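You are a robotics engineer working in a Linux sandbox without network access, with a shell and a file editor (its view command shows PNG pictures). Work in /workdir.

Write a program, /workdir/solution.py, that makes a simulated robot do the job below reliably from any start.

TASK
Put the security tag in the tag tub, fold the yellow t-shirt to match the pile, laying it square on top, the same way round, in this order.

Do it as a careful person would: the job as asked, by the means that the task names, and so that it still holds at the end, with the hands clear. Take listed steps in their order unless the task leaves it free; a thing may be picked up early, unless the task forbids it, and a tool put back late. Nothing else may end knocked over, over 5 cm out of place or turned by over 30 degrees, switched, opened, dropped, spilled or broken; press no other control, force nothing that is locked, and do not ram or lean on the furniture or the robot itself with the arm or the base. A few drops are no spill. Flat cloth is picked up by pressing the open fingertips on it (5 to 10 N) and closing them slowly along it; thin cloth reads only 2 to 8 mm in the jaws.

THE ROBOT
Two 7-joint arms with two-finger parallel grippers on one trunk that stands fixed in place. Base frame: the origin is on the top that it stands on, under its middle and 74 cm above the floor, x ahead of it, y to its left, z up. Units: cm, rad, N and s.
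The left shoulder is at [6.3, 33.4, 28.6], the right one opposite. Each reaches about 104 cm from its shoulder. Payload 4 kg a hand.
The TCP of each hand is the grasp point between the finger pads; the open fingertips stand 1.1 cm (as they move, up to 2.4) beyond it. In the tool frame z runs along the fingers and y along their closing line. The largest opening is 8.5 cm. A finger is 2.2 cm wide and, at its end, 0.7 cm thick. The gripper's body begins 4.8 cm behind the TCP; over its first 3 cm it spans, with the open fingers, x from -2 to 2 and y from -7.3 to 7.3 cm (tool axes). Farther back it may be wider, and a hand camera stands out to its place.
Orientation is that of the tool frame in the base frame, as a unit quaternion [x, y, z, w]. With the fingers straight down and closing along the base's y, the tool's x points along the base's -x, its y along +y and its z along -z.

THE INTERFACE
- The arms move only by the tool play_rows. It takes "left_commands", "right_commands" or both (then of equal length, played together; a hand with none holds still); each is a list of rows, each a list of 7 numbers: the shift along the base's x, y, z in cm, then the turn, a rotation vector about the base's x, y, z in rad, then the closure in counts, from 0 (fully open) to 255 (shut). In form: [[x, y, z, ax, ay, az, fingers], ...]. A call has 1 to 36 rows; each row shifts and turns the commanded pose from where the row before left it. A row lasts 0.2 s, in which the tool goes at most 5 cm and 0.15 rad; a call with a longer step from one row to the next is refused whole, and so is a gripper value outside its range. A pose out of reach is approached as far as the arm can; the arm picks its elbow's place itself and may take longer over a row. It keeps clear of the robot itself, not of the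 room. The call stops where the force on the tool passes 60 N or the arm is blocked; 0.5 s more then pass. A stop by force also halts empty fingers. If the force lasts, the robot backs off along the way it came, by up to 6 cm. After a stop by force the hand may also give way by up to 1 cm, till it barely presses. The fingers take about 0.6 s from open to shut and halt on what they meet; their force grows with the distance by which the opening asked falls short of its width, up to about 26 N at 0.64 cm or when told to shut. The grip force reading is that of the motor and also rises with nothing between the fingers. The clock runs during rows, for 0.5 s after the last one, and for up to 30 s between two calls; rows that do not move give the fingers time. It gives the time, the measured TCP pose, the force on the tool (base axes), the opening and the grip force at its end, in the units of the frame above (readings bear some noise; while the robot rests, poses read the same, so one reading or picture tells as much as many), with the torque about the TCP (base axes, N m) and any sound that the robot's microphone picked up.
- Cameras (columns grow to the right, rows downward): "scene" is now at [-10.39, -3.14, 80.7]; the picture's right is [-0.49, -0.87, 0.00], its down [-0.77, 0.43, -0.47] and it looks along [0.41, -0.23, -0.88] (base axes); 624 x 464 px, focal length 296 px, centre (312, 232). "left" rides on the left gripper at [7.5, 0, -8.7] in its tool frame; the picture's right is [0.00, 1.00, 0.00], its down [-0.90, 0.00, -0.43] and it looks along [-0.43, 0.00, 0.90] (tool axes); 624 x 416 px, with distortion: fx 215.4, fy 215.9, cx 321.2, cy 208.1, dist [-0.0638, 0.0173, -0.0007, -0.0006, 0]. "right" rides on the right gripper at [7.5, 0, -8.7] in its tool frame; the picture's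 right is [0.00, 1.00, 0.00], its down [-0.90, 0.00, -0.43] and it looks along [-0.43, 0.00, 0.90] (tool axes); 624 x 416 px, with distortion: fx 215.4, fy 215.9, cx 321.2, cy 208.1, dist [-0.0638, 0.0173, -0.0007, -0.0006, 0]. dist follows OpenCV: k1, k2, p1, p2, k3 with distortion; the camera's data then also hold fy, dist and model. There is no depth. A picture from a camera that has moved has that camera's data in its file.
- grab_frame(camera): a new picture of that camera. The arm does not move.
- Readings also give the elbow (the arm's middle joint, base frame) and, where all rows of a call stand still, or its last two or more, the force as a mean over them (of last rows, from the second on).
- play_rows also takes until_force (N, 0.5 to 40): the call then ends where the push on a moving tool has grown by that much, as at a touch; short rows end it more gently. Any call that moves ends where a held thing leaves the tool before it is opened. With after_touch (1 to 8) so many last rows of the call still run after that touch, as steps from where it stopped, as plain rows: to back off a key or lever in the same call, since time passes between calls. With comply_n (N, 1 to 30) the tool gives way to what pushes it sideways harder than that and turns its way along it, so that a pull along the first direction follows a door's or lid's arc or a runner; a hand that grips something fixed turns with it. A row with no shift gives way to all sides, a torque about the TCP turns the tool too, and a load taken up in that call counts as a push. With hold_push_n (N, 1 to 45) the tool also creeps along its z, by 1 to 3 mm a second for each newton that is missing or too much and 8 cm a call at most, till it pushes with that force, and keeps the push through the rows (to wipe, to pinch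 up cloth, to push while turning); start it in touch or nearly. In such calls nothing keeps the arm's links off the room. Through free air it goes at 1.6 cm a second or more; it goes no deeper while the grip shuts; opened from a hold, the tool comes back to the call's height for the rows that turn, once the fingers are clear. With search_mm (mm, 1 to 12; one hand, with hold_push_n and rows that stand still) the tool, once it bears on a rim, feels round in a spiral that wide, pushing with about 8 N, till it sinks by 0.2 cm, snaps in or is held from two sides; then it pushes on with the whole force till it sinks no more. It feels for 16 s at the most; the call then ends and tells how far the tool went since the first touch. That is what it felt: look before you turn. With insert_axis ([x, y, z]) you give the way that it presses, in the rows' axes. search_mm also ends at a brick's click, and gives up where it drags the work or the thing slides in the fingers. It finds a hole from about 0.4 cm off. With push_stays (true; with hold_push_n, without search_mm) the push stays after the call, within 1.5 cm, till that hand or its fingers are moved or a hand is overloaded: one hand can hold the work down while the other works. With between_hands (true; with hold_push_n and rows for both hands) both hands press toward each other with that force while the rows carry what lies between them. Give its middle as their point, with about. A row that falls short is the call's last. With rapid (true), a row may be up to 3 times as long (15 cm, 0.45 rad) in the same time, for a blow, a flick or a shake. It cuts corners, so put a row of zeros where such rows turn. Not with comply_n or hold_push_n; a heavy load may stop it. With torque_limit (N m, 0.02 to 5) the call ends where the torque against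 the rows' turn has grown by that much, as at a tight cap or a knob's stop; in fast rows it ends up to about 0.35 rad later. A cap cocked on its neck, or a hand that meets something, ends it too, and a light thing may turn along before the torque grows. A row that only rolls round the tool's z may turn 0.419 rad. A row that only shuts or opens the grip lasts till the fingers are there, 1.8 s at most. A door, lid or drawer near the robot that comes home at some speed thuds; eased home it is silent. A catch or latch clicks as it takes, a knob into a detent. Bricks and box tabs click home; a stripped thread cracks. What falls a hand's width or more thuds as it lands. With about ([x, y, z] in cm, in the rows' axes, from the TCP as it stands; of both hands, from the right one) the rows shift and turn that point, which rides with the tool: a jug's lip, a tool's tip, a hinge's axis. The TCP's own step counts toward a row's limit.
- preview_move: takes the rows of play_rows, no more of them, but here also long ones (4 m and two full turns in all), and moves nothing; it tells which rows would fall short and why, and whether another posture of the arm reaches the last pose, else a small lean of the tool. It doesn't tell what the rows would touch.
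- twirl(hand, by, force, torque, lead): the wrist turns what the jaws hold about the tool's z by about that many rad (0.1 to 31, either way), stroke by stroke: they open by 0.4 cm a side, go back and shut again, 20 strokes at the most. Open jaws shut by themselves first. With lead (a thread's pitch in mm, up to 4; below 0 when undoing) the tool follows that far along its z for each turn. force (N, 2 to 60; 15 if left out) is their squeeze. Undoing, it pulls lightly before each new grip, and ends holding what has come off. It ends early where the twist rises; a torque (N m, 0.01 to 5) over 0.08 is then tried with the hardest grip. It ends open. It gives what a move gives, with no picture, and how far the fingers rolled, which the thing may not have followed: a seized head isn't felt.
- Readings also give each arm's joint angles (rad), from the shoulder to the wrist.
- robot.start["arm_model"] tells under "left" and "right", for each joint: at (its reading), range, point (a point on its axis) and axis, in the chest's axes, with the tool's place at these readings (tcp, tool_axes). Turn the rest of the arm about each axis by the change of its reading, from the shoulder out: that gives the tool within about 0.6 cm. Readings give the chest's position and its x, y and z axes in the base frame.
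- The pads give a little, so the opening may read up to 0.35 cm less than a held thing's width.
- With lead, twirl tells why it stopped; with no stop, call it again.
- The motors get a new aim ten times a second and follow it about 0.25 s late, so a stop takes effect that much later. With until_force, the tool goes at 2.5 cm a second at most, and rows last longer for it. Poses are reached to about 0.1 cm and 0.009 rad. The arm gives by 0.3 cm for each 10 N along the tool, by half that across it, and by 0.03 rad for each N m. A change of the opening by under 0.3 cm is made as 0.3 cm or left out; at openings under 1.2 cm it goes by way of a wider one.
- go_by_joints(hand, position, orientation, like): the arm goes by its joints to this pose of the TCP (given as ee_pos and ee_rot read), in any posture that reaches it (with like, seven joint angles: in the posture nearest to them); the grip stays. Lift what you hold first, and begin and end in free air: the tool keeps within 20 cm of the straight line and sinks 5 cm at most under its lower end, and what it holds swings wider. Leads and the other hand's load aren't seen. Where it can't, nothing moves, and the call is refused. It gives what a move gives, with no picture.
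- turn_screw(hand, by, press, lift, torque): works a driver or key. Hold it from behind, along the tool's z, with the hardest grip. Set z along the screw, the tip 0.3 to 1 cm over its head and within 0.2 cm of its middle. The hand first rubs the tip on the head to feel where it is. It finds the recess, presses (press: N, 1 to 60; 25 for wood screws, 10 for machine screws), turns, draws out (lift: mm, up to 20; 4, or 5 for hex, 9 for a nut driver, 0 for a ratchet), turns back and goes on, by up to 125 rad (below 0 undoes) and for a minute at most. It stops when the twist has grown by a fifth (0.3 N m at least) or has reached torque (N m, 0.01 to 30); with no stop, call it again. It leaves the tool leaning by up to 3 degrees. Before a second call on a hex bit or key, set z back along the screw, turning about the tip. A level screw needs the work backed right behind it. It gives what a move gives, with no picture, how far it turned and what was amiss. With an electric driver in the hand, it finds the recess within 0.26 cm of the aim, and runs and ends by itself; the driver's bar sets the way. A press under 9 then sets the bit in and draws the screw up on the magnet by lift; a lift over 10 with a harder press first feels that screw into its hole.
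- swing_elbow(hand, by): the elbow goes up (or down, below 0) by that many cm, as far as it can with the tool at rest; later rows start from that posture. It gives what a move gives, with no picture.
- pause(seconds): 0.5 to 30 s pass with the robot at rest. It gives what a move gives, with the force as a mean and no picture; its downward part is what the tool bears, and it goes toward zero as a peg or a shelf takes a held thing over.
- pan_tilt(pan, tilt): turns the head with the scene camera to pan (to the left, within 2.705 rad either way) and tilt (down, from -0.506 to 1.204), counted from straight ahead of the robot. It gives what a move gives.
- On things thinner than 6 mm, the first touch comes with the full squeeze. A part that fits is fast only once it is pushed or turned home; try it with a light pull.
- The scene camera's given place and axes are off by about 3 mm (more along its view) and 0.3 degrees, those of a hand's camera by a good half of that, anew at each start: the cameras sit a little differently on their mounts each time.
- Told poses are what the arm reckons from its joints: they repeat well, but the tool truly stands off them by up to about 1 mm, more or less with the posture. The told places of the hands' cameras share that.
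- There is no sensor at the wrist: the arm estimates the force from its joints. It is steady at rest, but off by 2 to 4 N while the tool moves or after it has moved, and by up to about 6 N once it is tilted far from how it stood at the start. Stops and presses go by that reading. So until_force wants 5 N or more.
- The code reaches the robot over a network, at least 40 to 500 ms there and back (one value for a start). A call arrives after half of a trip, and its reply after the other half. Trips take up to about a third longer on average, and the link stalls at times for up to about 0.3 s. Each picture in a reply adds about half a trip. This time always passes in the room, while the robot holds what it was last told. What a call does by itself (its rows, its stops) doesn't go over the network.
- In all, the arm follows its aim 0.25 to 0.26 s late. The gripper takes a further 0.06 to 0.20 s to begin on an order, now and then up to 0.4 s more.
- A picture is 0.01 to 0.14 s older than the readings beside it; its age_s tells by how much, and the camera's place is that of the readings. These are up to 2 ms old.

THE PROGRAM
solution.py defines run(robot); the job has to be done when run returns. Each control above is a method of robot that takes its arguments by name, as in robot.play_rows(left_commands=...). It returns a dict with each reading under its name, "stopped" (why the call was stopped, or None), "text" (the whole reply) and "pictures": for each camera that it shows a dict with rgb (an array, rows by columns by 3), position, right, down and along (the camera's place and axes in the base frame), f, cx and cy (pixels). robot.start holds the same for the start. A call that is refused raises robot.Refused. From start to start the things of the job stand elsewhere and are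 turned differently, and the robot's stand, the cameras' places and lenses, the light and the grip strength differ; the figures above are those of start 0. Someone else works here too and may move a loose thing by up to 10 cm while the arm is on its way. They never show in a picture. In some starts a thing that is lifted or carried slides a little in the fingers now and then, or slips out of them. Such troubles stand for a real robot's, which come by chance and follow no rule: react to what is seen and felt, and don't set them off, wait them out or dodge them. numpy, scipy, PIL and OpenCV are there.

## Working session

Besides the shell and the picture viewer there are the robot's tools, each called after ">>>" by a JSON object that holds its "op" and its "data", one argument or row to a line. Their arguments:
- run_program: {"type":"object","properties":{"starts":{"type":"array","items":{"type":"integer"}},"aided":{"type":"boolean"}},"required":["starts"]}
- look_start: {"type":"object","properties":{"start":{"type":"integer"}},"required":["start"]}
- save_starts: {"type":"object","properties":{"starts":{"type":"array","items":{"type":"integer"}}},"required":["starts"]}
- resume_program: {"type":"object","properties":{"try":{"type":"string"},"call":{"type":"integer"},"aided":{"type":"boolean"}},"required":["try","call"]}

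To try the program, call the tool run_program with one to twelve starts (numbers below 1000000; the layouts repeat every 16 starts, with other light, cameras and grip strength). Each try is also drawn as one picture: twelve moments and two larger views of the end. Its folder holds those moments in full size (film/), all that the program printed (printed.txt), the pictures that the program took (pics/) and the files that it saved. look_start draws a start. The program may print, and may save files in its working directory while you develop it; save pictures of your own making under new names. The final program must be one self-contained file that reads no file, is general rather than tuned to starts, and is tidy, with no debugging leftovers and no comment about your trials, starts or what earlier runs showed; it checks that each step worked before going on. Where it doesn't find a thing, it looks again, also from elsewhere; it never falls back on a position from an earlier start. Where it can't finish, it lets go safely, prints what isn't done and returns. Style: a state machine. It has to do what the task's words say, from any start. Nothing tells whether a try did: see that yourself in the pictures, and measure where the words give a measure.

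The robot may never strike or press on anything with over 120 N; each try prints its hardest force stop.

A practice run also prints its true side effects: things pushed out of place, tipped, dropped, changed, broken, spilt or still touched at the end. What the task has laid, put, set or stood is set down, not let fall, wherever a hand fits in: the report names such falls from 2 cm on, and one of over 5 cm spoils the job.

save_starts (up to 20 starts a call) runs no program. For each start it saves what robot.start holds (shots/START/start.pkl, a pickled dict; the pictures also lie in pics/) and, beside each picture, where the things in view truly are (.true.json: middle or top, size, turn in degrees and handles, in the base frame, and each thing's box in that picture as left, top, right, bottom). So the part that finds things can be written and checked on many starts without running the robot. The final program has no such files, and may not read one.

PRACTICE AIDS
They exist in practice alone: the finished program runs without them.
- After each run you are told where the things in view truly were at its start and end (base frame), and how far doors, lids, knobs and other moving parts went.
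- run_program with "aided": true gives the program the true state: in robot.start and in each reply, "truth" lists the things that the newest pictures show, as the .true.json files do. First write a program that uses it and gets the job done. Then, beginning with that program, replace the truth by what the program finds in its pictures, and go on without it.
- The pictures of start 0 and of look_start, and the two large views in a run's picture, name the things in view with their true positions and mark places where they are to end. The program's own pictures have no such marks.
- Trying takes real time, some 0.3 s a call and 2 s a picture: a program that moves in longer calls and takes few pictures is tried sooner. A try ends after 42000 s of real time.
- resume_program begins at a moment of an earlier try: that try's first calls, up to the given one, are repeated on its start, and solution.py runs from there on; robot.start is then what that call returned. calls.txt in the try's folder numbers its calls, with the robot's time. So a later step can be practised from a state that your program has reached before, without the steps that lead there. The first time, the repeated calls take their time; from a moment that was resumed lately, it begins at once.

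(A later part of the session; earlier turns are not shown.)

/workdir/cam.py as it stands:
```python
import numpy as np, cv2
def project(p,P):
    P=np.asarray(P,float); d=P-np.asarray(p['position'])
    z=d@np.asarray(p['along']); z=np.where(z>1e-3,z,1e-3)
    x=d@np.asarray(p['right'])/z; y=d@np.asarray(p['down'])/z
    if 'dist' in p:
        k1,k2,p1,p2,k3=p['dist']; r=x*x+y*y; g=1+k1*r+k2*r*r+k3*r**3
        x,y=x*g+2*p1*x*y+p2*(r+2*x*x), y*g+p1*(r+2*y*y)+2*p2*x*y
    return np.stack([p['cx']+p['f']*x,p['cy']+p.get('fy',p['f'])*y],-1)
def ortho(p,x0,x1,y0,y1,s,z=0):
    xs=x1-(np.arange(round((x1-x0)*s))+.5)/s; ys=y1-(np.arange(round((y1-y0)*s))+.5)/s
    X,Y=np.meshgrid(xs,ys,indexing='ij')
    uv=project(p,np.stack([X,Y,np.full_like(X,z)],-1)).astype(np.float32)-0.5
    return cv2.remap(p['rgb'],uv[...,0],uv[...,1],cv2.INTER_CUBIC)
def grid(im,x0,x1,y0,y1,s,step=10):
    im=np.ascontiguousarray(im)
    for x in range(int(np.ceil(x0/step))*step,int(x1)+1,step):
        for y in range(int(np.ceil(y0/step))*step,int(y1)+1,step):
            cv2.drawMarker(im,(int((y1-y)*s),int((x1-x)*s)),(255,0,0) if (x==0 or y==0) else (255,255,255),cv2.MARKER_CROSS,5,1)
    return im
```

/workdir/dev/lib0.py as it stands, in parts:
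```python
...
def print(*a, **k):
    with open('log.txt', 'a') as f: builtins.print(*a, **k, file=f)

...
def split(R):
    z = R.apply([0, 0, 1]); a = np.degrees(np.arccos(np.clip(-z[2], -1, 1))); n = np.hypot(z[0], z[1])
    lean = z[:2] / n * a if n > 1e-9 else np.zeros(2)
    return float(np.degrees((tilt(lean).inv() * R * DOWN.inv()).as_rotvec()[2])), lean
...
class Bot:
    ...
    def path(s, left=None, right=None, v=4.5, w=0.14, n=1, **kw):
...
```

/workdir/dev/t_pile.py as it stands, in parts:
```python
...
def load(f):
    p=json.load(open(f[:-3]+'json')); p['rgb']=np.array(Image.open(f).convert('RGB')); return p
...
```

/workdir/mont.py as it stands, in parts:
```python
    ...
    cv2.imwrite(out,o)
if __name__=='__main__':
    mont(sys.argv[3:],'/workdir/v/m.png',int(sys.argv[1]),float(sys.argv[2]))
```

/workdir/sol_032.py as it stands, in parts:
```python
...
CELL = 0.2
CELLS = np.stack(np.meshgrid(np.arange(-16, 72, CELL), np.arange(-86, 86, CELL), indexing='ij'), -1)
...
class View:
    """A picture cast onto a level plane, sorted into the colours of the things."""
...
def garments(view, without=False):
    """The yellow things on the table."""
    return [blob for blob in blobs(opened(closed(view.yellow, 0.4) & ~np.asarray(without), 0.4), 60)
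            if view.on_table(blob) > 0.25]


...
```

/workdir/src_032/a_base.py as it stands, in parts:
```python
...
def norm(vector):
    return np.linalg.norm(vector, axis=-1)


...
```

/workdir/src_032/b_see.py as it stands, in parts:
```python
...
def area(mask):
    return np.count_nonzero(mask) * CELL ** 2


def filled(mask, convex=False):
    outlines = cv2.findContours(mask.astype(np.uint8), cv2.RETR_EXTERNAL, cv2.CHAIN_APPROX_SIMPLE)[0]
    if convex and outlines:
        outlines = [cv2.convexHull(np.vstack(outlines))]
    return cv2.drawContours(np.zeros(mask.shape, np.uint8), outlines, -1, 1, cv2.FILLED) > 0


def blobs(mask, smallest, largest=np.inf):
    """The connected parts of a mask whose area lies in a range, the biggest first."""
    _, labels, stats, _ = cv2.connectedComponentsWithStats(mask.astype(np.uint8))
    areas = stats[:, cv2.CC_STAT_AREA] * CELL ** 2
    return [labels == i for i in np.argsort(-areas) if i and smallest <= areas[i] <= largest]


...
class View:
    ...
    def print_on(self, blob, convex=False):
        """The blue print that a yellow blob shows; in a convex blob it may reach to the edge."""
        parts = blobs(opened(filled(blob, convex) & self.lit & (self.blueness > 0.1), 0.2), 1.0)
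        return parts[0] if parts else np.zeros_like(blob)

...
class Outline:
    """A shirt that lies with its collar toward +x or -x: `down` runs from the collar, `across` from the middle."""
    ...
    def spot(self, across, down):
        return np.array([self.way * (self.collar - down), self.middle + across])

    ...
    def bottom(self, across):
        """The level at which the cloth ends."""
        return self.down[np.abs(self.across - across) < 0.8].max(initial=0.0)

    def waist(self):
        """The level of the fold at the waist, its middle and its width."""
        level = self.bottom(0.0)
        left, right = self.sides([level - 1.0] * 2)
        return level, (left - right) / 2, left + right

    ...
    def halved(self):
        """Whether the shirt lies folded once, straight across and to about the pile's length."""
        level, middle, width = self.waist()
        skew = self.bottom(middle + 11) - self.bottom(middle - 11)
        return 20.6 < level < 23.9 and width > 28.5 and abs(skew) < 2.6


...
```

>>> {"op": "run_program", "data": {
  "starts": [392,393,394,395,396,397,398,399,400,401,402,403]
}}

```text
start 392: the program ran to its end; ended at 299 s after 111 calls; force stops 0; side effects: none; picture: runs/032_start392/film.png
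truly, at the start (base frame, cm): security tag middle [34.2, -12.5, 1.1], turned 76.0 degrees; tag tub top [10.1, -19.1, 0.4], turned 90.0 degrees; yellow t-shirt middle [16.7, 14.2, 2.8], its own corners (two of the hem, then the upper outer ends) [[10.8, 19.2, 0.2], [20.1, 16.7, 0.1], [11.1, 7.5, 0.1], [12.3, 11.9, 3.6]], the middle of its top edge [13.4, 11.2, 2.9], 22% lying open
truly, at the end (base frame, cm): security tag middle [9.5, -19.5, 1.5], turned -175.0 degrees; tag tub top [10.1, -19.1, 0.4], turned 90.0 degrees; yellow t-shirt middle [18.7, 57.9, 7.5], its own corners (two of the hem, then the upper outer ends) [[8.6, 55.2, 6.4], [12.5, 59.7, 6.8], [15.7, 55.7, 6.3], [19.6, 59.3, 7.2]], the middle of its top edge [7.2, 60.5, 6.4], 29% lying open; folded yellow t-shirt middle [18.0, 57.9, 5.2], turned 77.0 degrees; folded yellow t-shirt middle [17.8, 59.1, 3.1], turned 80.0 degrees; folded yellow t-shirt middle [17.6, 59.0, 1.0], turned 81.0 degrees

start 393: the program ran to its end; ended at 254 s after 110 calls; force stops 0; side effects: none; picture: runs/032_start393/film.png
truly, at the start (base frame, cm): security tag middle [4.2, 21.3, 1.1], turned -131.0 degrees; tag tub top [19.9, 19.1, 0.4], turned -90.0 degrees; yellow t-shirt middle [13.7, -13.4, 2.8], its own corners (two of the hem, then the upper outer ends) [[18.9, -19.2, 0.2], [10.0, -15.5, 0.1], [20.1, -7.5, 0.1], [18.4, -11.7, 3.6]], the middle of its top edge [17.4, -10.9, 2.9], 22% lying open
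truly, at the end (base frame, cm): security tag middle [19.4, 19.3, 1.5], turned -41.0 degrees; tag tub top [19.8, 19.2, 0.4], turned -90.0 degrees; yellow t-shirt middle [24.6, -62.5, 7.5], its own corners (two of the hem, then the upper outer ends) [[33.0, -57.3, 7.1], [32.5, -61.4, 6.6], [26.5, -58.4, 6.3], [28.0, -65.9, 7.3]], the middle of its top edge [35.6, -60.3, 6.4], 28% lying open; folded yellow t-shirt middle [24.4, -62.3, 5.2], turned -77.0 degrees; folded yellow t-shirt middle [25.0, -62.1, 3.1], turned -77.0 degrees; folded yellow t-shirt middle [24.9, -61.4, 1.0], turned -77.0 degrees

start 394: the program ran to its end; ended at 251 s after 96 calls; force stops 0; side effects: none; picture: runs/032_start394/film.png
truly, at the start (base frame, cm): security tag middle [36.3, -48.3, 1.1], turned -69.0 degrees; tag tub top [24.7, -52.8, 0.4], turned -5.0 degrees; yellow t-shirt middle [24.9, -24.7, 2.8], its own corners (two of the hem, then the upper outer ends) [[21.9, -17.5, 0.2], [29.1, -23.9, 0.1], [16.9, -28.2, 0.1], [19.9, -24.7, 3.7]], the middle of its top edge [20.6, -25.9, 2.9], 22% lying open; tag tub middle [24.7, -52.8, 2.5], turned -5.0 degrees; folded yellow t-shirt middle [25.7, 10.6, 5.2], turned 87.0 degrees; folded yellow t-shirt middle [25.3, 11.4, 3.1], turned 89.0 degrees; folded yellow t-shirt middle [24.8, 11.0, 1.0], turned 86.0 degrees
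truly, at the end (base frame, cm): security tag middle [24.8, -53.1, 1.5], turned -45.0 degrees; tag tub top [24.7, -52.8, 0.4], turned -5.0 degrees; yellow t-shirt middle [26.5, 9.9, 7.6], its own corners (two of the hem, then the upper outer ends) [[18.6, 7.7, 7.6], [18.1, 11.3, 6.4], [23.9, 5.3, 6.3], [22.9, 14.2, 7.2]], the middle of its top edge [15.2, 11.2, 6.4], 27% lying open; tag tub middle [24.7, -52.8, 2.5], turned -5.0 degrees; scrap tray middle [17.1, 74.9, 2.0], turned 90.0 degrees

start 395: the program ran to its end; ended at 270 s after 111 calls; force stops 0; side effects: none; picture: runs/032_start395/film.png
truly, at the start (base frame, cm): security tag middle [3.1, 19.9, 1.1], turned -150.0 degrees; tag tub top [19.9, 19.1, 0.4], turned -90.0 degrees; yellow t-shirt middle [21.3, -10.3, 2.8], its own corners (two of the hem, then the upper outer ends) [[27.8, -14.5, 0.2], [18.3, -13.3, 0.1], [26.0, -2.9, 0.1], [25.4, -7.5, 3.7]], the middle of its top edge [24.2, -6.9, 2.9], 22% lying open
truly, at the end (base frame, cm): security tag middle [20.1, 19.2, 1.5], turned -41.0 degrees; tag tub top [19.9, 19.1, 0.4], turned -90.0 degrees; yellow t-shirt middle [9.2, -51.8, 7.6], its own corners (two of the hem, then the upper outer ends) [[19.7, -47.9, 6.5], [15.6, -52.4, 7.3], [13.0, -48.5, 6.3], [10.6, -55.3, 7.4]], the middle of its top edge [20.5, -53.2, 6.3], 28% lying open; folded yellow t-shirt middle [9.3, -51.4, 5.2], turned -93.0 degrees; folded yellow t-shirt middle [9.6, -52.1, 3.1], turned -92.0 degrees; folded yellow t-shirt middle [9.4, -51.7, 1.0], turned -93.0 degrees

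start 396: the program ran to its end; ended at 273 s after 98 calls; force stops 0; side effects: none; picture: runs/032_start396/film.png
truly, at the start (base frame, cm): security tag middle [33.0, -29.1, 1.1], turned 70.0 degrees; tag tub top [22.8, -21.4, 0.4], turned 9.0 degrees; yellow t-shirt middle [23.5, 4.7, 2.8], its own corners (two of the hem, then the upper outer ends) [[16.8, 8.5, 0.2], [26.4, 7.8, 0.1], [19.3, -3.0, 0.1], [19.6, 1.6, 3.7]], the middle of its top edge [20.8, 1.1, 2.9], 22% lying open; tag tub middle [22.8, -21.4, 2.5], turned 9.0 degrees
truly, at the end (base frame, cm): security tag middle [23.0, -21.2, 1.5], turned 100.0 degrees; tag tub top [22.8, -21.4, 0.4], turned 9.0 degrees; yellow t-shirt middle [27.8, 59.1, 7.8], its own corners (two of the hem, then the upper outer ends) [[18.8, 50.9, 6.4], [21.3, 57.7, 6.4], [26.8, 56.6, 6.3], [29.7, 60.4, 7.8]], the middle of its top edge [16.3, 58.0, 6.4], 26% lying open; folded yellow t-shirt middle [26.5, 59.0, 5.2], turned 99.0 degrees; folded yellow t-shirt middle [25.9, 58.9, 3.1], turned 100.0 degrees; folded yellow t-shirt middle [25.5, 58.6, 1.0], turned 100.0 degrees

start 397: the program ran to its end; ended at 275 s after 114 calls; force stops 0; side effects: none; picture: runs/032_start397/film.png
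truly, at the start (base frame, cm): security tag middle [31.8, -20.4, 1.1], turned -60.0 degrees; tag tub top [10.1, -19.1, 0.4], turned 90.0 degrees; yellow t-shirt middle [19.6, 8.5, 2.8], its own corners (two of the hem, then the upper outer ends) [[12.6, 11.9, 0.2], [22.3, 11.9, 0.1], [15.9, 0.6, 0.1], [15.9, 5.2, 3.6]], the middle of its top edge [17.2, 4.8, 2.9], 22% lying open
truly, at the end (base frame, cm): security tag middle [9.6, -19.7, 1.5], turned -134.0 degrees; tag tub top [10.1, -19.2, 0.4], turned 90.0 degrees; yellow t-shirt middle [7.6, 59.4, 7.5], its own corners (two of the hem, then the upper outer ends) [[-2.8, 60.6, 6.4], [1.6, 62.6, 6.8], [3.4, 56.5, 6.3], [5.5, 63.5, 7.2]], the middle of its top edge [-2.1, 66.2, 6.3], 29% lying open; folded yellow t-shirt middle [7.0, 59.2, 5.2], turned 59.0 degrees; folded yellow t-shirt middle [7.3, 59.5, 3.1], turned 60.0 degrees; folded yellow t-shirt middle [6.9, 59.3, 1.0], turned 60.0 degrees

start 398: the program ran to its end; ended at 1203 s after 478 calls; force stops 0; side effects: none; picture: runs/032_start398/film.png
truly, at the start (base frame, cm): security tag middle [12.3, 15.7, 1.1], turned 179.0 degrees; tag tub top [24.9, 24.1, 0.4], turned -90.0 degrees; yellow t-shirt middle [19.3, -6.1, 2.8], its own corners (two of the hem, then the upper outer ends) [[24.4, -12.0, 0.2], [15.6, -8.1, 0.1], [25.8, -0.3, 0.1], [24.1, -4.5, 3.6]], the middle of its top edge [23.1, -3.6, 2.9], 22% lying open; tag tub middle [24.9, 24.1, 2.5], turned -90.0 degrees
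truly, at the end (base frame, cm): security tag middle [25.1, 24.1, 1.5], turned -92.0 degrees; tag tub top [24.9, 24.1, 0.4], turned -90.0 degrees; yellow t-shirt middle [26.8, -45.0, 7.6], its own corners (two of the hem, then the upper outer ends) [[33.7, -41.8, 8.0], [35.8, -48.1, 6.4], [29.2, -41.7, 6.3], [26.8, -49.1, 7.9]], the middle of its top edge [37.9, -43.5, 7.4], 28% lying open; folded yellow t-shirt middle [27.1, -44.6, 5.2], turned -85.0 degrees; folded yellow t-shirt middle [27.7, -44.6, 3.1], turned -84.0 degrees; folded yellow t-shirt middle [28.1, -44.4, 1.0], turned -86.0 degrees
the fold is not neat: it sticks out by 3.2 cm
the shirt is not neatly halved
lay_halved: stopped in row 4 (left hand): the held thing left the tool; the commanded pose is now the measured one

start 399: the program ran to its end; ended at 1119 s after 386 calls; force stops 0; side effects: none; picture: runs/032_start399/film.png
truly, at the start (base frame, cm): security tag middle [39.4, -14.6, 1.1], turned -66.0 degrees; tag tub top [28.0, -18.5, 0.4], turned -168.0 degrees; yellow t-shirt middle [18.4, 10.8, 2.8], its own corners (two of the hem, then the upper outer ends) [[13.7, 17.0, 0.2], [22.3, 12.6, 0.1], [11.6, 5.5, 0.1], [13.6, 9.6, 3.7]], the middle of its top edge [14.5, 8.6, 2.9], 22% lying open; tag tub middle [28.0, -18.5, 2.5], turned -168.0 degrees
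truly, at the end (base frame, cm): security tag middle [27.8, -18.6, 1.5], turned -80.0 degrees; tag tub top [28.0, -18.5, 0.4], turned -168.0 degrees; yellow t-shirt middle [24.4, 8.8, 1.2], its own corners (two of the hem, then the upper outer ends) [[33.7, 2.7, 1.0], [19.7, -5.7, 1.7], [36.5, -4.6, 0.9], [20.7, 27.3, 2.6]], the middle of its top edge [31.6, 20.7, 0.2], 45% lying open; folded yellow t-shirt middle [12.3, 59.0, 5.2], turned 70.0 degrees; folded yellow t-shirt middle [12.4, 59.8, 3.1], turned 71.0 degrees; folded yellow t-shirt middle [11.7, 59.2, 1.0], turned 68.0 degrees
the shirt is not neatly halved
the shirt is not neatly halved
take_corners: no success in 26 tries
Not done: the shirt does not lie neatly folded on the pile.

start 400: the program ran to its end; ended at 246 s after 92 calls; force stops 0; side effects: none; picture: runs/032_start400/film.png
truly, at the start (base frame, cm): security tag middle [39.6, -46.8, 1.1], turned 13.0 degrees; tag tub top [27.6, -39.1, 0.4], turned 2.0 degrees; yellow t-shirt middle [16.6, -12.3, 2.8], its own corners (two of the hem, then the upper outer ends) [[12.3, -5.8, 0.2], [20.6, -10.8, 0.1], [9.4, -17.2, 0.1], [11.8, -13.2, 3.6]], the middle of its top edge [12.6, -14.2, 2.9], 22% lying open; tag tub middle [27.6, -39.1, 2.5], turned 2.0 degrees
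truly, at the end (base frame, cm): security tag middle [27.4, -39.3, 1.5], turned 0.0 degrees; tag tub top [27.6, -39.1, 0.4], turned 2.0 degrees; yellow t-shirt middle [27.7, 25.5, 7.5], its own corners (two of the hem, then the upper outer ends) [[18.3, 22.8, 6.4], [20.4, 26.9, 6.4], [25.5, 23.7, 6.3], [25.1, 29.4, 7.6]], the middle of its top edge [16.2, 26.6, 6.4], 29% lying open; tag tub middle [27.6, -39.1, 2.5], turned 2.0 degrees; folded yellow t-shirt middle [27.1, 25.6, 5.2], turned 85.0 degrees; folded yellow t-shirt middle [26.8, 26.6, 3.1], turned 86.0 degrees

start 401: the program ran to its end; ended at 305 s after 116 calls; force stops 0; side effects: none; picture: runs/032_start401/film.png
truly, at the start (base frame, cm): security tag middle [22.1, -16.5, 1.1], turned 68.0 degrees; tag tub top [22.4, -28.5, 0.4], turned 173.0 degrees; yellow t-shirt middle [19.4, 19.7, 2.8], its own corners (two of the hem, then the upper outer ends) [[16.0, 26.7, 0.2], [23.6, 20.7, 0.1], [11.6, 15.8, 0.1], [14.5, 19.4, 3.7]], the middle of its top edge [15.2, 18.3, 2.9], 22% lying open; tag tub middle [22.4, -28.5, 2.5], turned 173.0 degrees
truly, at the end (base frame, cm): security tag middle [22.2, -28.6, 1.5], turned 82.0 degrees; tag tub top [22.4, -28.5, 0.4], turned 173.0 degrees; yellow t-shirt middle [10.7, 51.7, 7.5], its own corners (two of the hem, then the upper outer ends) [[-1.4, 50.1, 6.4], [1.8, 55.9, 6.4], [8.1, 50.7, 6.3], [9.6, 56.4, 7.2]], the middle of its top edge [0.0, 55.1, 6.9], 27% lying open; folded yellow t-shirt middle [10.8, 51.8, 5.2], turned 72.0 degrees; folded yellow t-shirt middle [10.7, 52.6, 3.1], turned 73.0 degrees; folded yellow t-shirt middle [10.4, 52.5, 1.0], turned 73.0 degrees; tag tub middle [22.4, -28.5, 2.5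], turned 173.0 degrees

start 402: the program ran to its end; ended at 249 s after 103 calls; force stops 0; side effects: none; picture: runs/032_start402/film.png
truly, at the start (base frame, cm): security tag middle [2.0, 23.0, 1.1], turned -79.0 degrees; tag tub top [19.3, 26.7, 0.4], turned 119.0 degrees; yellow t-shirt middle [26.5, -10.7, 2.8], its own corners (two of the hem, then the upper outer ends) [[30.4, -17.5, 0.2], [22.5, -12.0, 0.1], [34.0, -6.3, 0.1], [31.5, -10.1, 3.6]], the middle of its top edge [30.6, -9.1, 2.9], 22% lying open; tag tub middle [19.3, 26.7, 2.5], turned 119.0 degrees
truly, at the end (base frame, cm): security tag middle [19.1, 27.3, 1.5], turned -107.0 degrees; tag tub top [19.3, 26.8, 0.4], turned 119.0 degrees; yellow t-shirt middle [25.0, -50.3, 7.6], its own corners (two of the hem, then the upper outer ends) [[34.4, -51.7, 6.8], [32.3, -54.3, 6.4], [27.6, -47.4, 6.3], [25.4, -55.0, 7.8]], the middle of its top edge [35.6, -54.2, 6.9], 27% lying open; folded yellow t-shirt middle [25.0, -51.2, 5.2], turned -109.0 degrees; folded yellow t-shirt middle [25.1, -51.9, 3.1], turned -108.0 degrees; folded yellow t-shirt middle [25.5, -51.8, 1.0], turned -108.0 degrees
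take_tag: stopped in row 13 (right hand): the held thing left the tool; the commanded pose is now the measured one

start 403: the program ran to its end; ended at 256 s after 109 calls; force stops 0; side effects: none; picture: runs/032_start403/film.png
truly, at the start (base frame, cm): security tag middle [4.6, 13.2, 1.1], turned -14.0 degrees; tag tub top [17.8, 21.0, 0.4], turned 15.0 degrees; yellow t-shirt middle [17.9, -10.0, 2.8], its own corners (two of the hem, then the upper outer ends) [[22.6, -16.3, 0.2], [14.0, -11.8, 0.1], [24.8, -4.7, 0.1], [22.7, -8.8, 3.7]], the middle of its top edge [21.8, -7.9, 2.9], 22% lying open; tag tub middle [17.8, 21.0, 2.5], turned 15.0 degrees
truly, at the end (base frame, cm): security tag middle [17.8, 21.0, 1.5], turned -120.0 degrees; tag tub top [17.8, 21.1, 0.4], turned 15.0 degrees; yellow t-shirt middle [21.7, -51.8, 7.6], its own corners (two of the hem, then the upper outer ends) [[30.5, -50.5, 6.4], [28.8, -53.4, 6.6], [23.8, -50.2, 6.3], [23.2, -56.3, 7.5]], the middle of its top edge [32.8, -53.0, 6.4], 27% lying open; folded yellow t-shirt middle [22.2, -53.3, 3.1], turned -96.0 degrees; folded yellow t-shirt middle [22.1, -52.9, 1.0], turned -96.0 degrees
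```

```bash
cd /workdir; cmp solution.py sol_032.py && echo same; ls runs/032_start392 runs/032_start399; ls runs/032_start392/pics | wc -l; cat > ends_032.txt <<'EOF'
392 18.0 57.9 77 18.7 57.9 7.2 60.5
393 24.4 -62.3 -77 24.6 -62.5 35.6 -60.3
394 25.7 10.6 87 26.5 9.9 15.2 11.2
395 9.3 -51.4 -93 9.2 -51.8 20.5 -53.2
396 26.5 59.0 99 27.8 59.1 16.3 58.0
397 7.0 59.2 59 7.6 59.4 -2.1 66.2
398 27.1 -44.6 -85 26.8 -45.0 37.9 -43.5
400 27.1 25.6 85 27.7 25.5 16.2 26.6
401 10.8 51.8 72 10.7 51.7 0.0 55.1
402 25.0 -51.2 -109 25.0 -50.3 35.6 -54.2
403 21.8 -52.5 -96 21.7 -51.8 32.8 -53.0
EOF
python fin.py 032; for s in 398 399 402; do echo $s; cat runs/032_start$s/printed.txt; done
```

```text
same
runs/032_start392:
calls.txt
film
film.png
pics
printed.txt
solution.py

runs/032_start399:
calls.txt
film
film.png
pics
printed.txt
solution.py
48
392 middle [-0.7 -0.2] neck [11.1 -0.1]
393 middle [ 0.1 -0.2] neck [11.4 -0.6]
394 middle [-0.8  0.7] neck [10.5 -0. ]
395 middle [-0.1 -0.4] neck [11.3 -1.2]
396 middle [-1.3  0.1] neck [10.2 -0.6]
397 middle [-0.4 -0.5] neck [11.4 -1.3]
398 middle [-0.3 -0.4] neck [10.9  0.2]
400 middle [-0.6  0. ] neck [10.9 -0. ]
401 middle [0.1 0.1] neck [11.3  0.2]
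402 middle [-0.3  0.9] neck [11.   0.6]
403 middle [-0.2  0.7] neck [11.   0.7]
398
the fold is not neat: it sticks out by 3.2 cm
the shirt is not neatly halved
lay_halved: stopped in row 4 (left hand): the held thing left the tool; the commanded pose is now the measured one
399
the shirt is not neatly halved
the shirt is not neatly halved
take_corners: no success in 26 tries
Not done: the shirt does not lie neatly folded on the pile.
402
take_tag: stopped in row 13 (right hand): the held thing left the tool; the commanded pose is now the measured one
```

View /workdir/v/m.png

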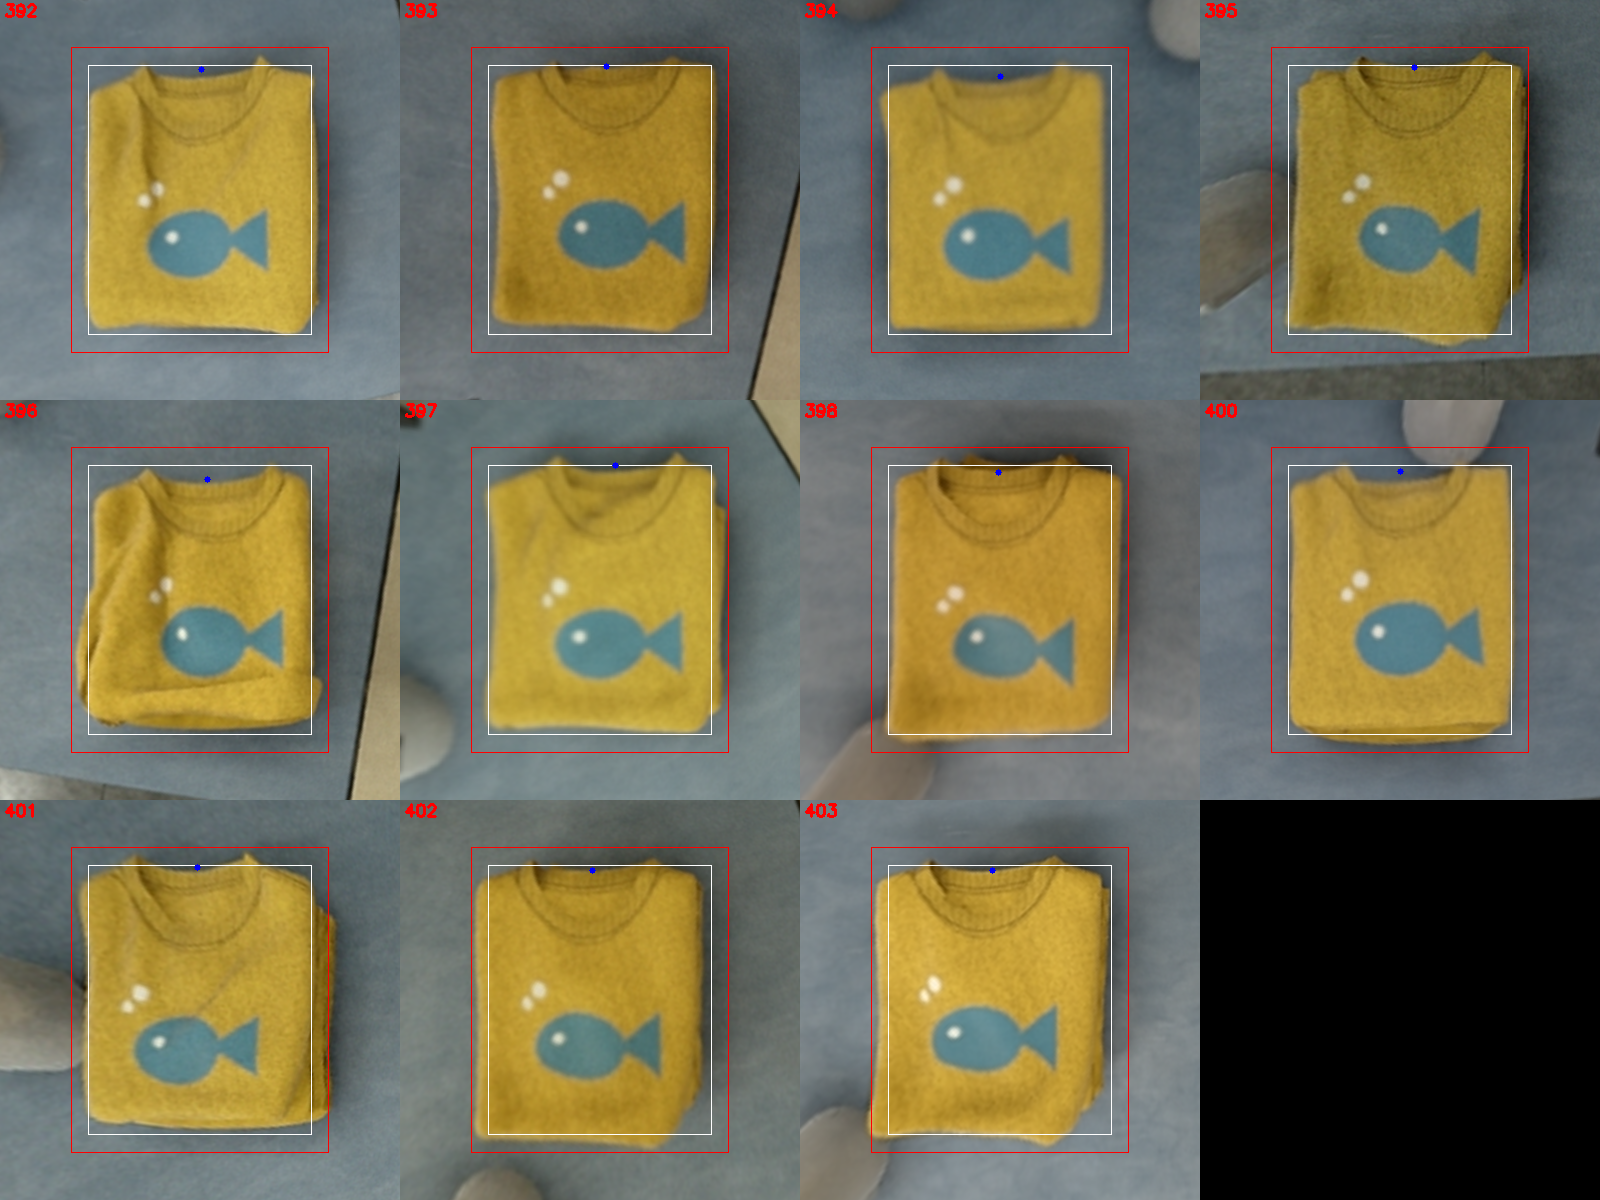

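View /workdir/runs/032_start399/film.png

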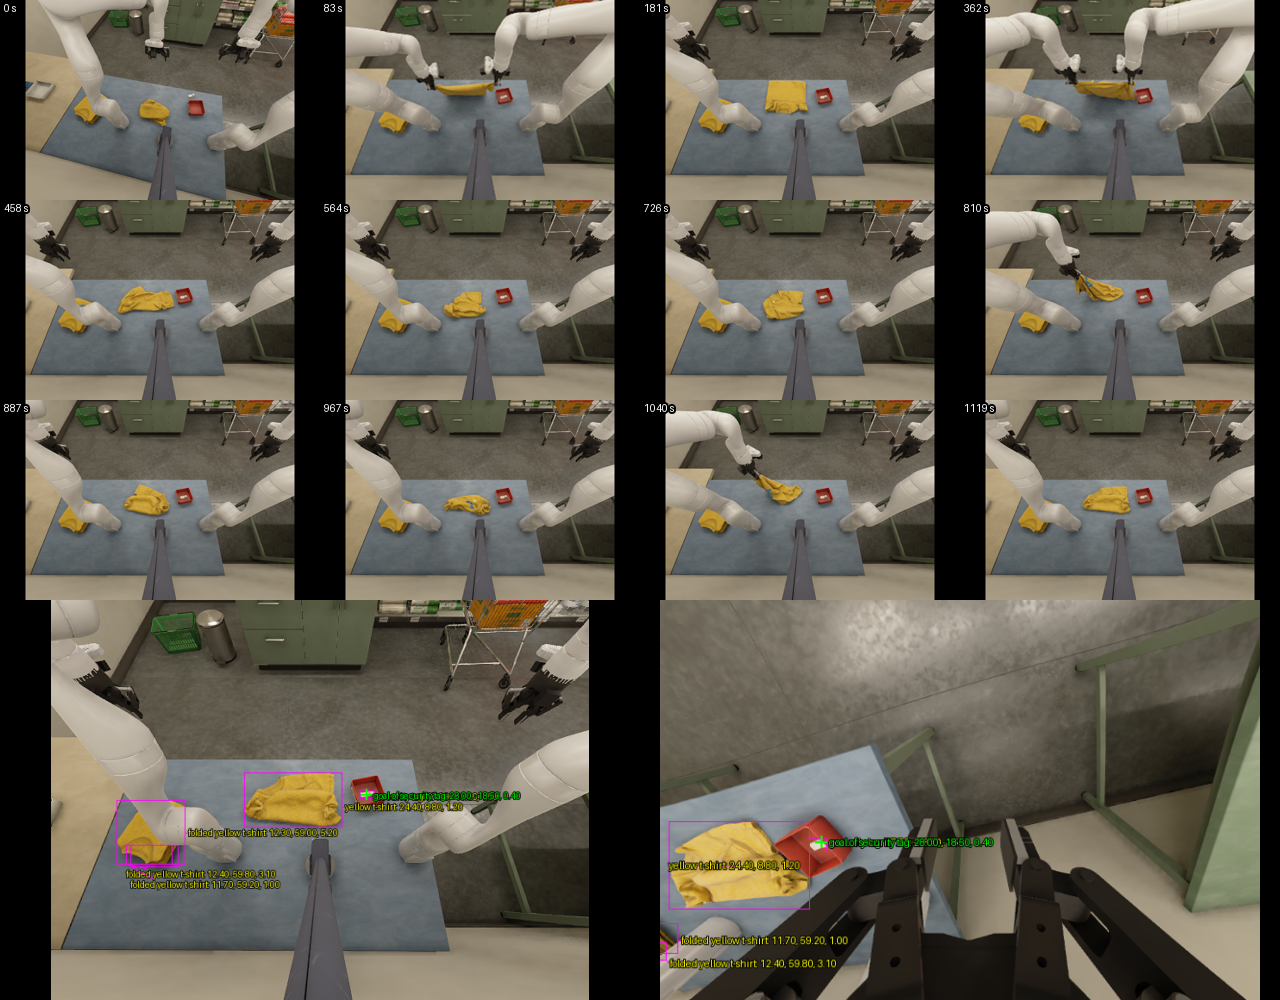

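```bash
cd /workdir; cat > dev/t_seq.py <<'EOF'
# usage: t_seq.py dir first count [cols] : scene pictures of a plain run cast on the table
import sys,glob,json; sys.path.insert(0,'/workdir')
from sol_032 import *
from PIL import Image
def tile(f,yc=None,W=400):
    p=json.load(open(f[:-3]+'json')); p['rgb']=np.array(Image.open(f).convert('RGB')); v=View(p,0.5)
    g=garments(v); m=min(g,key=lambda b:abs(CELLS[b].mean(0)[1])) if g else None
    yc=CELLS[m].mean(0)[1] if m is not None else 0
    i0,i1,j0,j1=[int(round(a)) for a in ((6+16)/CELL,(58+16)/CELL,(yc-30+86)/CELL,(yc+30+86)/CELL)]
    im=np.clip(v.rgb*1.25,0,255).astype(np.uint8)[i0:i1,j0:j1][::-1,::-1]
    im=cv2.resize(np.ascontiguousarray(im),(W,int(W*52/60)),interpolation=cv2.INTER_CUBIC)
    cv2.putText(im,f.split('start')[1][:3]+' '+f.split('/')[-1][:3],(4,16),0,.5,(255,0,0),2); return im
def sheet(ims,n):
    while len(ims)%n: ims.append(ims[0]*0)
    Image.fromarray(np.vstack([np.hstack(ims[i:i+n]) for i in range(0,len(ims),n)])).save('/workdir/v/m.png')
if __name__=='__main__':
    fs=sorted(glob.glob(sys.argv[1]+'/pics/*_scene.png')); a,n=int(sys.argv[2]),int(sys.argv[3]); print(len(fs))
    sheet([tile(f,W=320) for f in fs[a:a+n]],int(sys.argv[4]) if len(sys.argv)>4 else 5)
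EOF
ls runs/032_start399/pics | head -30; python dev/t_seq.py runs/032_start399 3 20
```

```text
000_left.json
000_left.png
000_right.json
000_right.png
000_scene.json
000_scene.png
004_scene.json
004_scene.png
007_left.json
007_left.png
013_left.json
013_left.png
018_left.json
018_left.png
021_scene.json
021_scene.png
023_left.json
023_left.png
026_scene.json
026_scene.png
036_scene.json
036_scene.png
049_scene.json
049_scene.png
056_scene.json
056_scene.png
061_scene.json
061_scene.png
073_scene.json
073_scene.png
57
```

View /workdir/v/m.png

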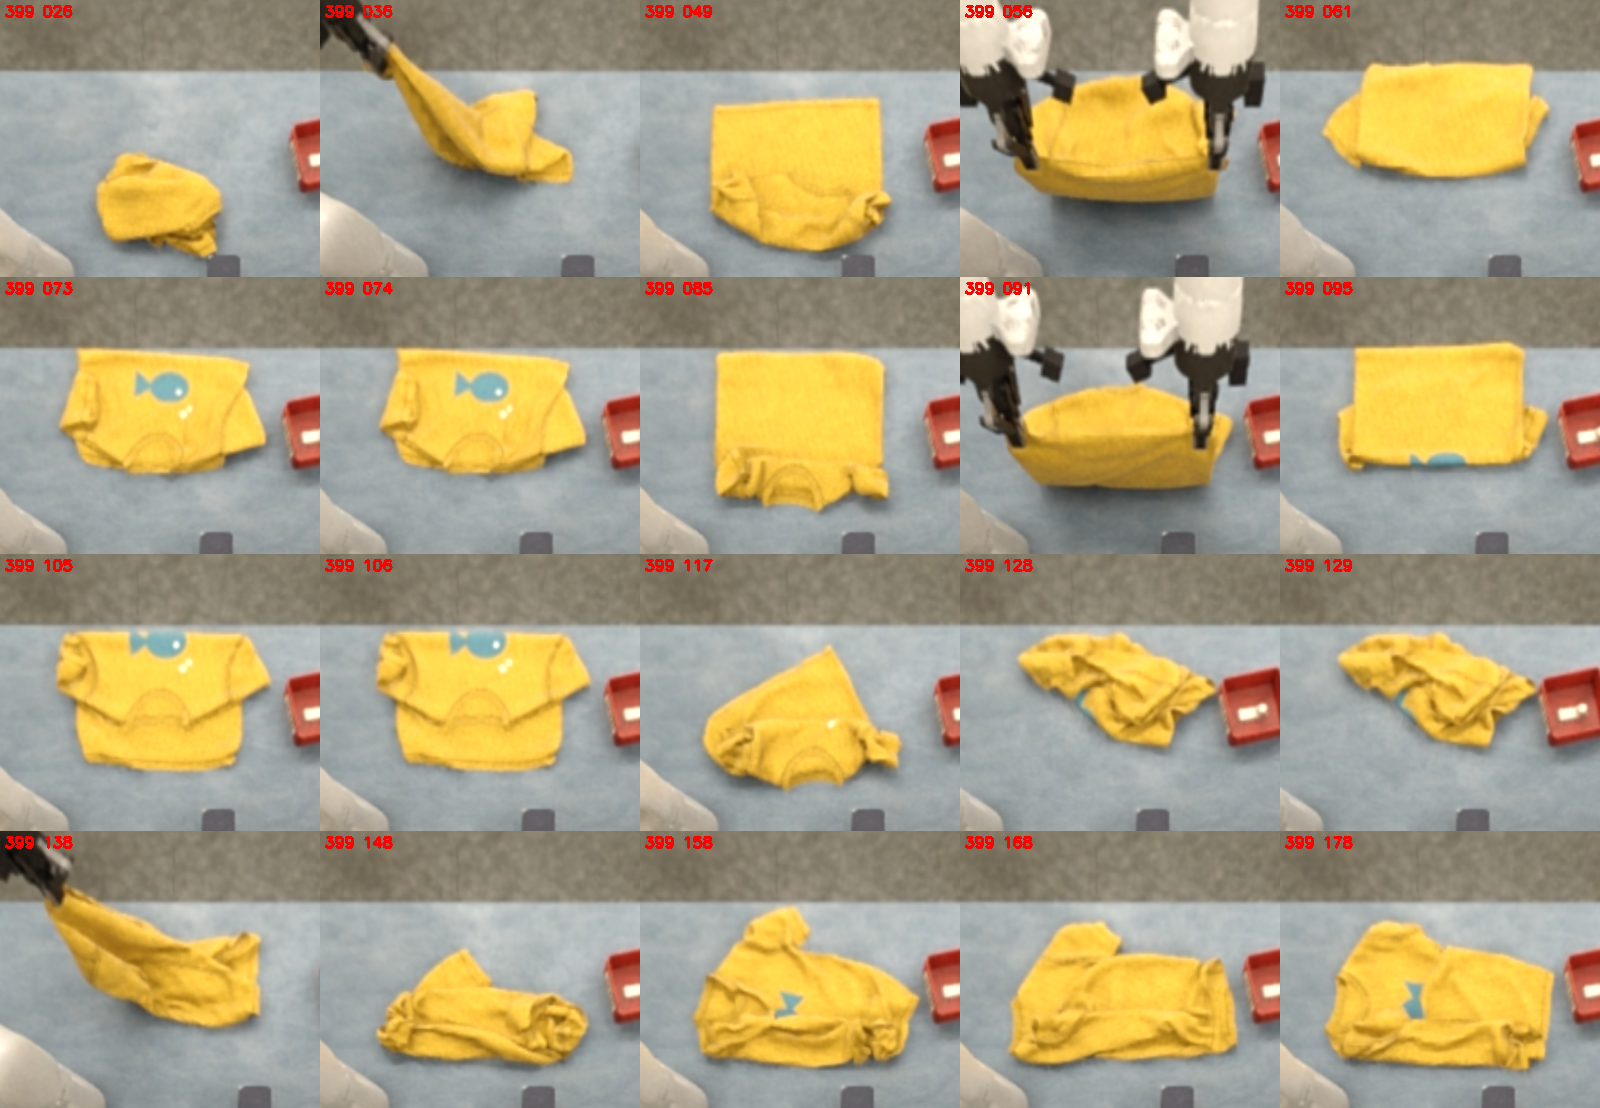

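```bash
cd /workdir; cat > dev/t_halv.py <<'EOF'
import sys; sys.path.insert(0,'/workdir/dev')
from t_seq import *
def load(f):
    p=json.load(open(f[:-3]+'json')); p['rgb']=np.array(Image.open(f).convert('RGB')); return View(p,0.5)
ims=[]
for d in sorted(glob.glob('/workdir/runs/032_start*')):
    last=None
    for f in sorted(glob.glob(d+'/pics/*_scene.png'))[4:]:
        v=load(f); g=[b for b in garments(v) if area(b)>560 and area(b)<1100]
        if not g: continue
        m=filled(min(g,key=lambda b:abs(CELLS[b].mean(0)[1]))); mark=v.print_on(m)
        if area(mark)<24: continue
        way=-np.sign(CELLS[mark].mean(0)[0]-CELLS[m].mean(0)[0]); o=Outline(m,way); level,mid,width=o.waist()
        if not 18<level<28 or width<24: continue
        if last is not None and abs(last-level)<0.35: continue
        last=level; skew=o.bottom(mid+11)-o.bottom(mid-11); off=CELLS[mark].mean(0)-o.spot(mid,15.3)
        print(f[-22:-10],d[-3:],'way',way,'len %.1f width %.1f skew %.1f'%(level,width,skew),'print',round(area(mark)),off.round(1),'area',round(area(m)),'OK' if o.halved() and norm(off)<2.4 else 'REJ')
        ims.append(tile(f,W=320))
sheet(ims[:20],5)
EOF
python dev/t_halv.py
```

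```text
392/pics/071 392 way -1.0 len 22.8 width 30.8 skew 0.4 print 30 [ 0.3 -0.4] area 761 OK
393/pics/069 393 way 1.0 len 22.4 width 31.6 skew -0.6 print 31 [ 0.6 -0.4] area 764 OK
394/pics/081 394 way -1.0 len 22.4 width 32.2 skew 0.8 print 38 [0.4 0.1] area 746 OK
395/pics/068 395 way 1.0 len 22.0 width 32.2 skew -0.4 print 29 [0.8 0.5] area 779 OK
396/pics/074 396 way -1.0 len 21.8 width 32.6 skew 0.2 print 31 [-0.6  0. ] area 747 OK
397/pics/072 397 way -1.0 len 22.8 width 31.6 skew 0.4 print 32 [0.5 0. ] area 775 OK
398/pics/072 398 way 1.0 len 23.6 width 31.8 skew -0.6 print 36 [0.9 1.1] area 751 OK
398/pics/442 398 way 1.0 len 25.2 width 31.4 skew -0.6 print 36 [-0.1  0.7] area 805 REJ
398/pics/479 398 way 1.0 len 21.2 width 32.6 skew 5.4 print 38 [ -8.7 -26.2] area 1209 REJ
400/pics/077 400 way -1.0 len 22.4 width 32.4 skew 0.6 print 36 [ 0.5 -0.1] area 768 OK
401/pics/073 401 way -1.0 len 21.4 width 31.8 skew 1.2 print 33 [ 0.3 -0.6] area 734 OK
402/pics/079 402 way 1.0 len 22.2 width 32.6 skew -0.4 print 32 [ 0.4 -0.3] area 791 OK
403/pics/071 403 way 1.0 len 21.8 width 32.4 skew -0.4 print 32 [0.9 0.2] area 742 OK
```

View /workdir/v/m.png

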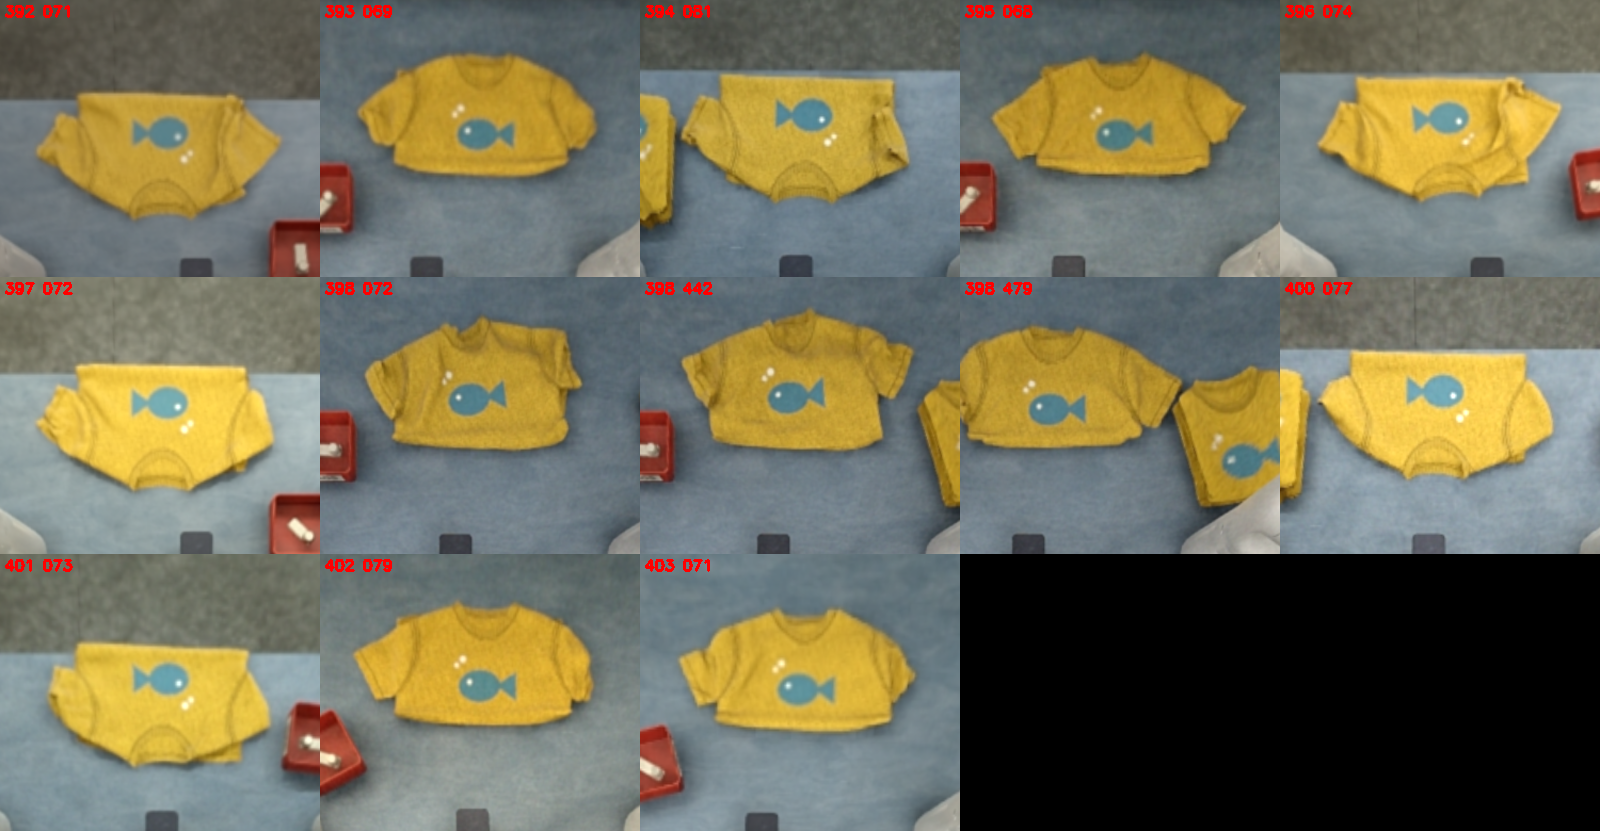

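```bash
cd /workdir; cat > dev/t_399.py <<'EOF'
import sys; sys.path.insert(0,'/workdir/dev')
from t_seq import *
def load(f):
    p=json.load(open(f[:-3]+'json')); p['rgb']=np.array(Image.open(f).convert('RGB')); return View(p,0.5)
v=load('/workdir/runs/032_start399/pics/073_scene.png'); m=filled(min(garments(v),key=lambda b:abs(CELLS[b].mean(0)[1]))); mark=v.print_on(m)
o=Outline(m,-1); level,mid,width=o.waist(); skew=o.bottom(mid+11)-o.bottom(mid-11)
print(level,width,skew,area(mark),CELLS[mark].mean(0)-o.spot(mid,15.3),'table',v.table_blue)
hole=m&~v.yellow; b=blobs(hole,5)[0]; print(area(b),np.percentile(v.blueness[b],[10,25,50,75,90]),v.rgb[b].mean(0),v.rgb[m&v.yellow].mean(0))
for d,n in ((392,71),(393,69),(394,81),(395,68),(396,74),(397,72),(398,72),(400,77),(401,73),(402,79),(403,71)):
    v=load(f'/workdir/runs/032_start{d}/pics/{n:03d}_scene.png'); m=filled(min(garments(v),key=lambda b:abs(CELLS[b].mean(0)[1]))); b=blobs(m&~v.yellow,5)[0]
    print(d,round(area(v.print_on(m))),round(area(b)),np.percentile(v.blueness[b],[10,25,50,75,90]).round(2),'table %.2f'%v.table_blue,'yellow %.2f'%np.median(v.blueness[m&v.yellow]))
EOF
python dev/t_399.py
```

```text
21.999999999999922 31.200000000000443 1.7999999999999972 20.160000000000004 [ 0.7765873  -1.05436508] table 0.05843584
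50.52000000000001 [-0.51234778 -0.27759312  0.06061003  0.27333318  0.33140765] [138.38805 154.26509 134.409  ] [204.69981  164.76862   63.293716]
392 30 54 [-0.49 -0.24  0.16  0.38  0.43] table 0.13 yellow -1.22
393 31 51 [-0.48 -0.17  0.22  0.46  0.51] table 0.15 yellow -1.45
394 38 57 [-0.46 -0.1   0.38  0.57  0.6 ] table 0.22 yellow -1.18
395 29 49 [-0.47 -0.19  0.21  0.44  0.49] table 0.11 yellow -1.47
396 31 52 [-0.47 -0.19  0.2   0.4   0.43] table 0.12 yellow -1.29
397 32 55 [-0.49 -0.2   0.2   0.39  0.41] table 0.11 yellow -1.18
398 36 53 [-0.42 -0.06  0.37  0.51  0.53] table 0.18 yellow -1.31
400 36 57 [-0.47 -0.15  0.29  0.46  0.48] table 0.16 yellow -1.12
401 33 56 [-0.49 -0.2   0.22  0.46  0.5 ] table 0.17 yellow -1.18
402 32 50 [-0.43 -0.11  0.25  0.39  0.4 ] table 0.05 yellow -1.44
403 32 54 [-0.5  -0.21  0.21  0.46  0.5 ] table 0.17 yellow -1.30
```

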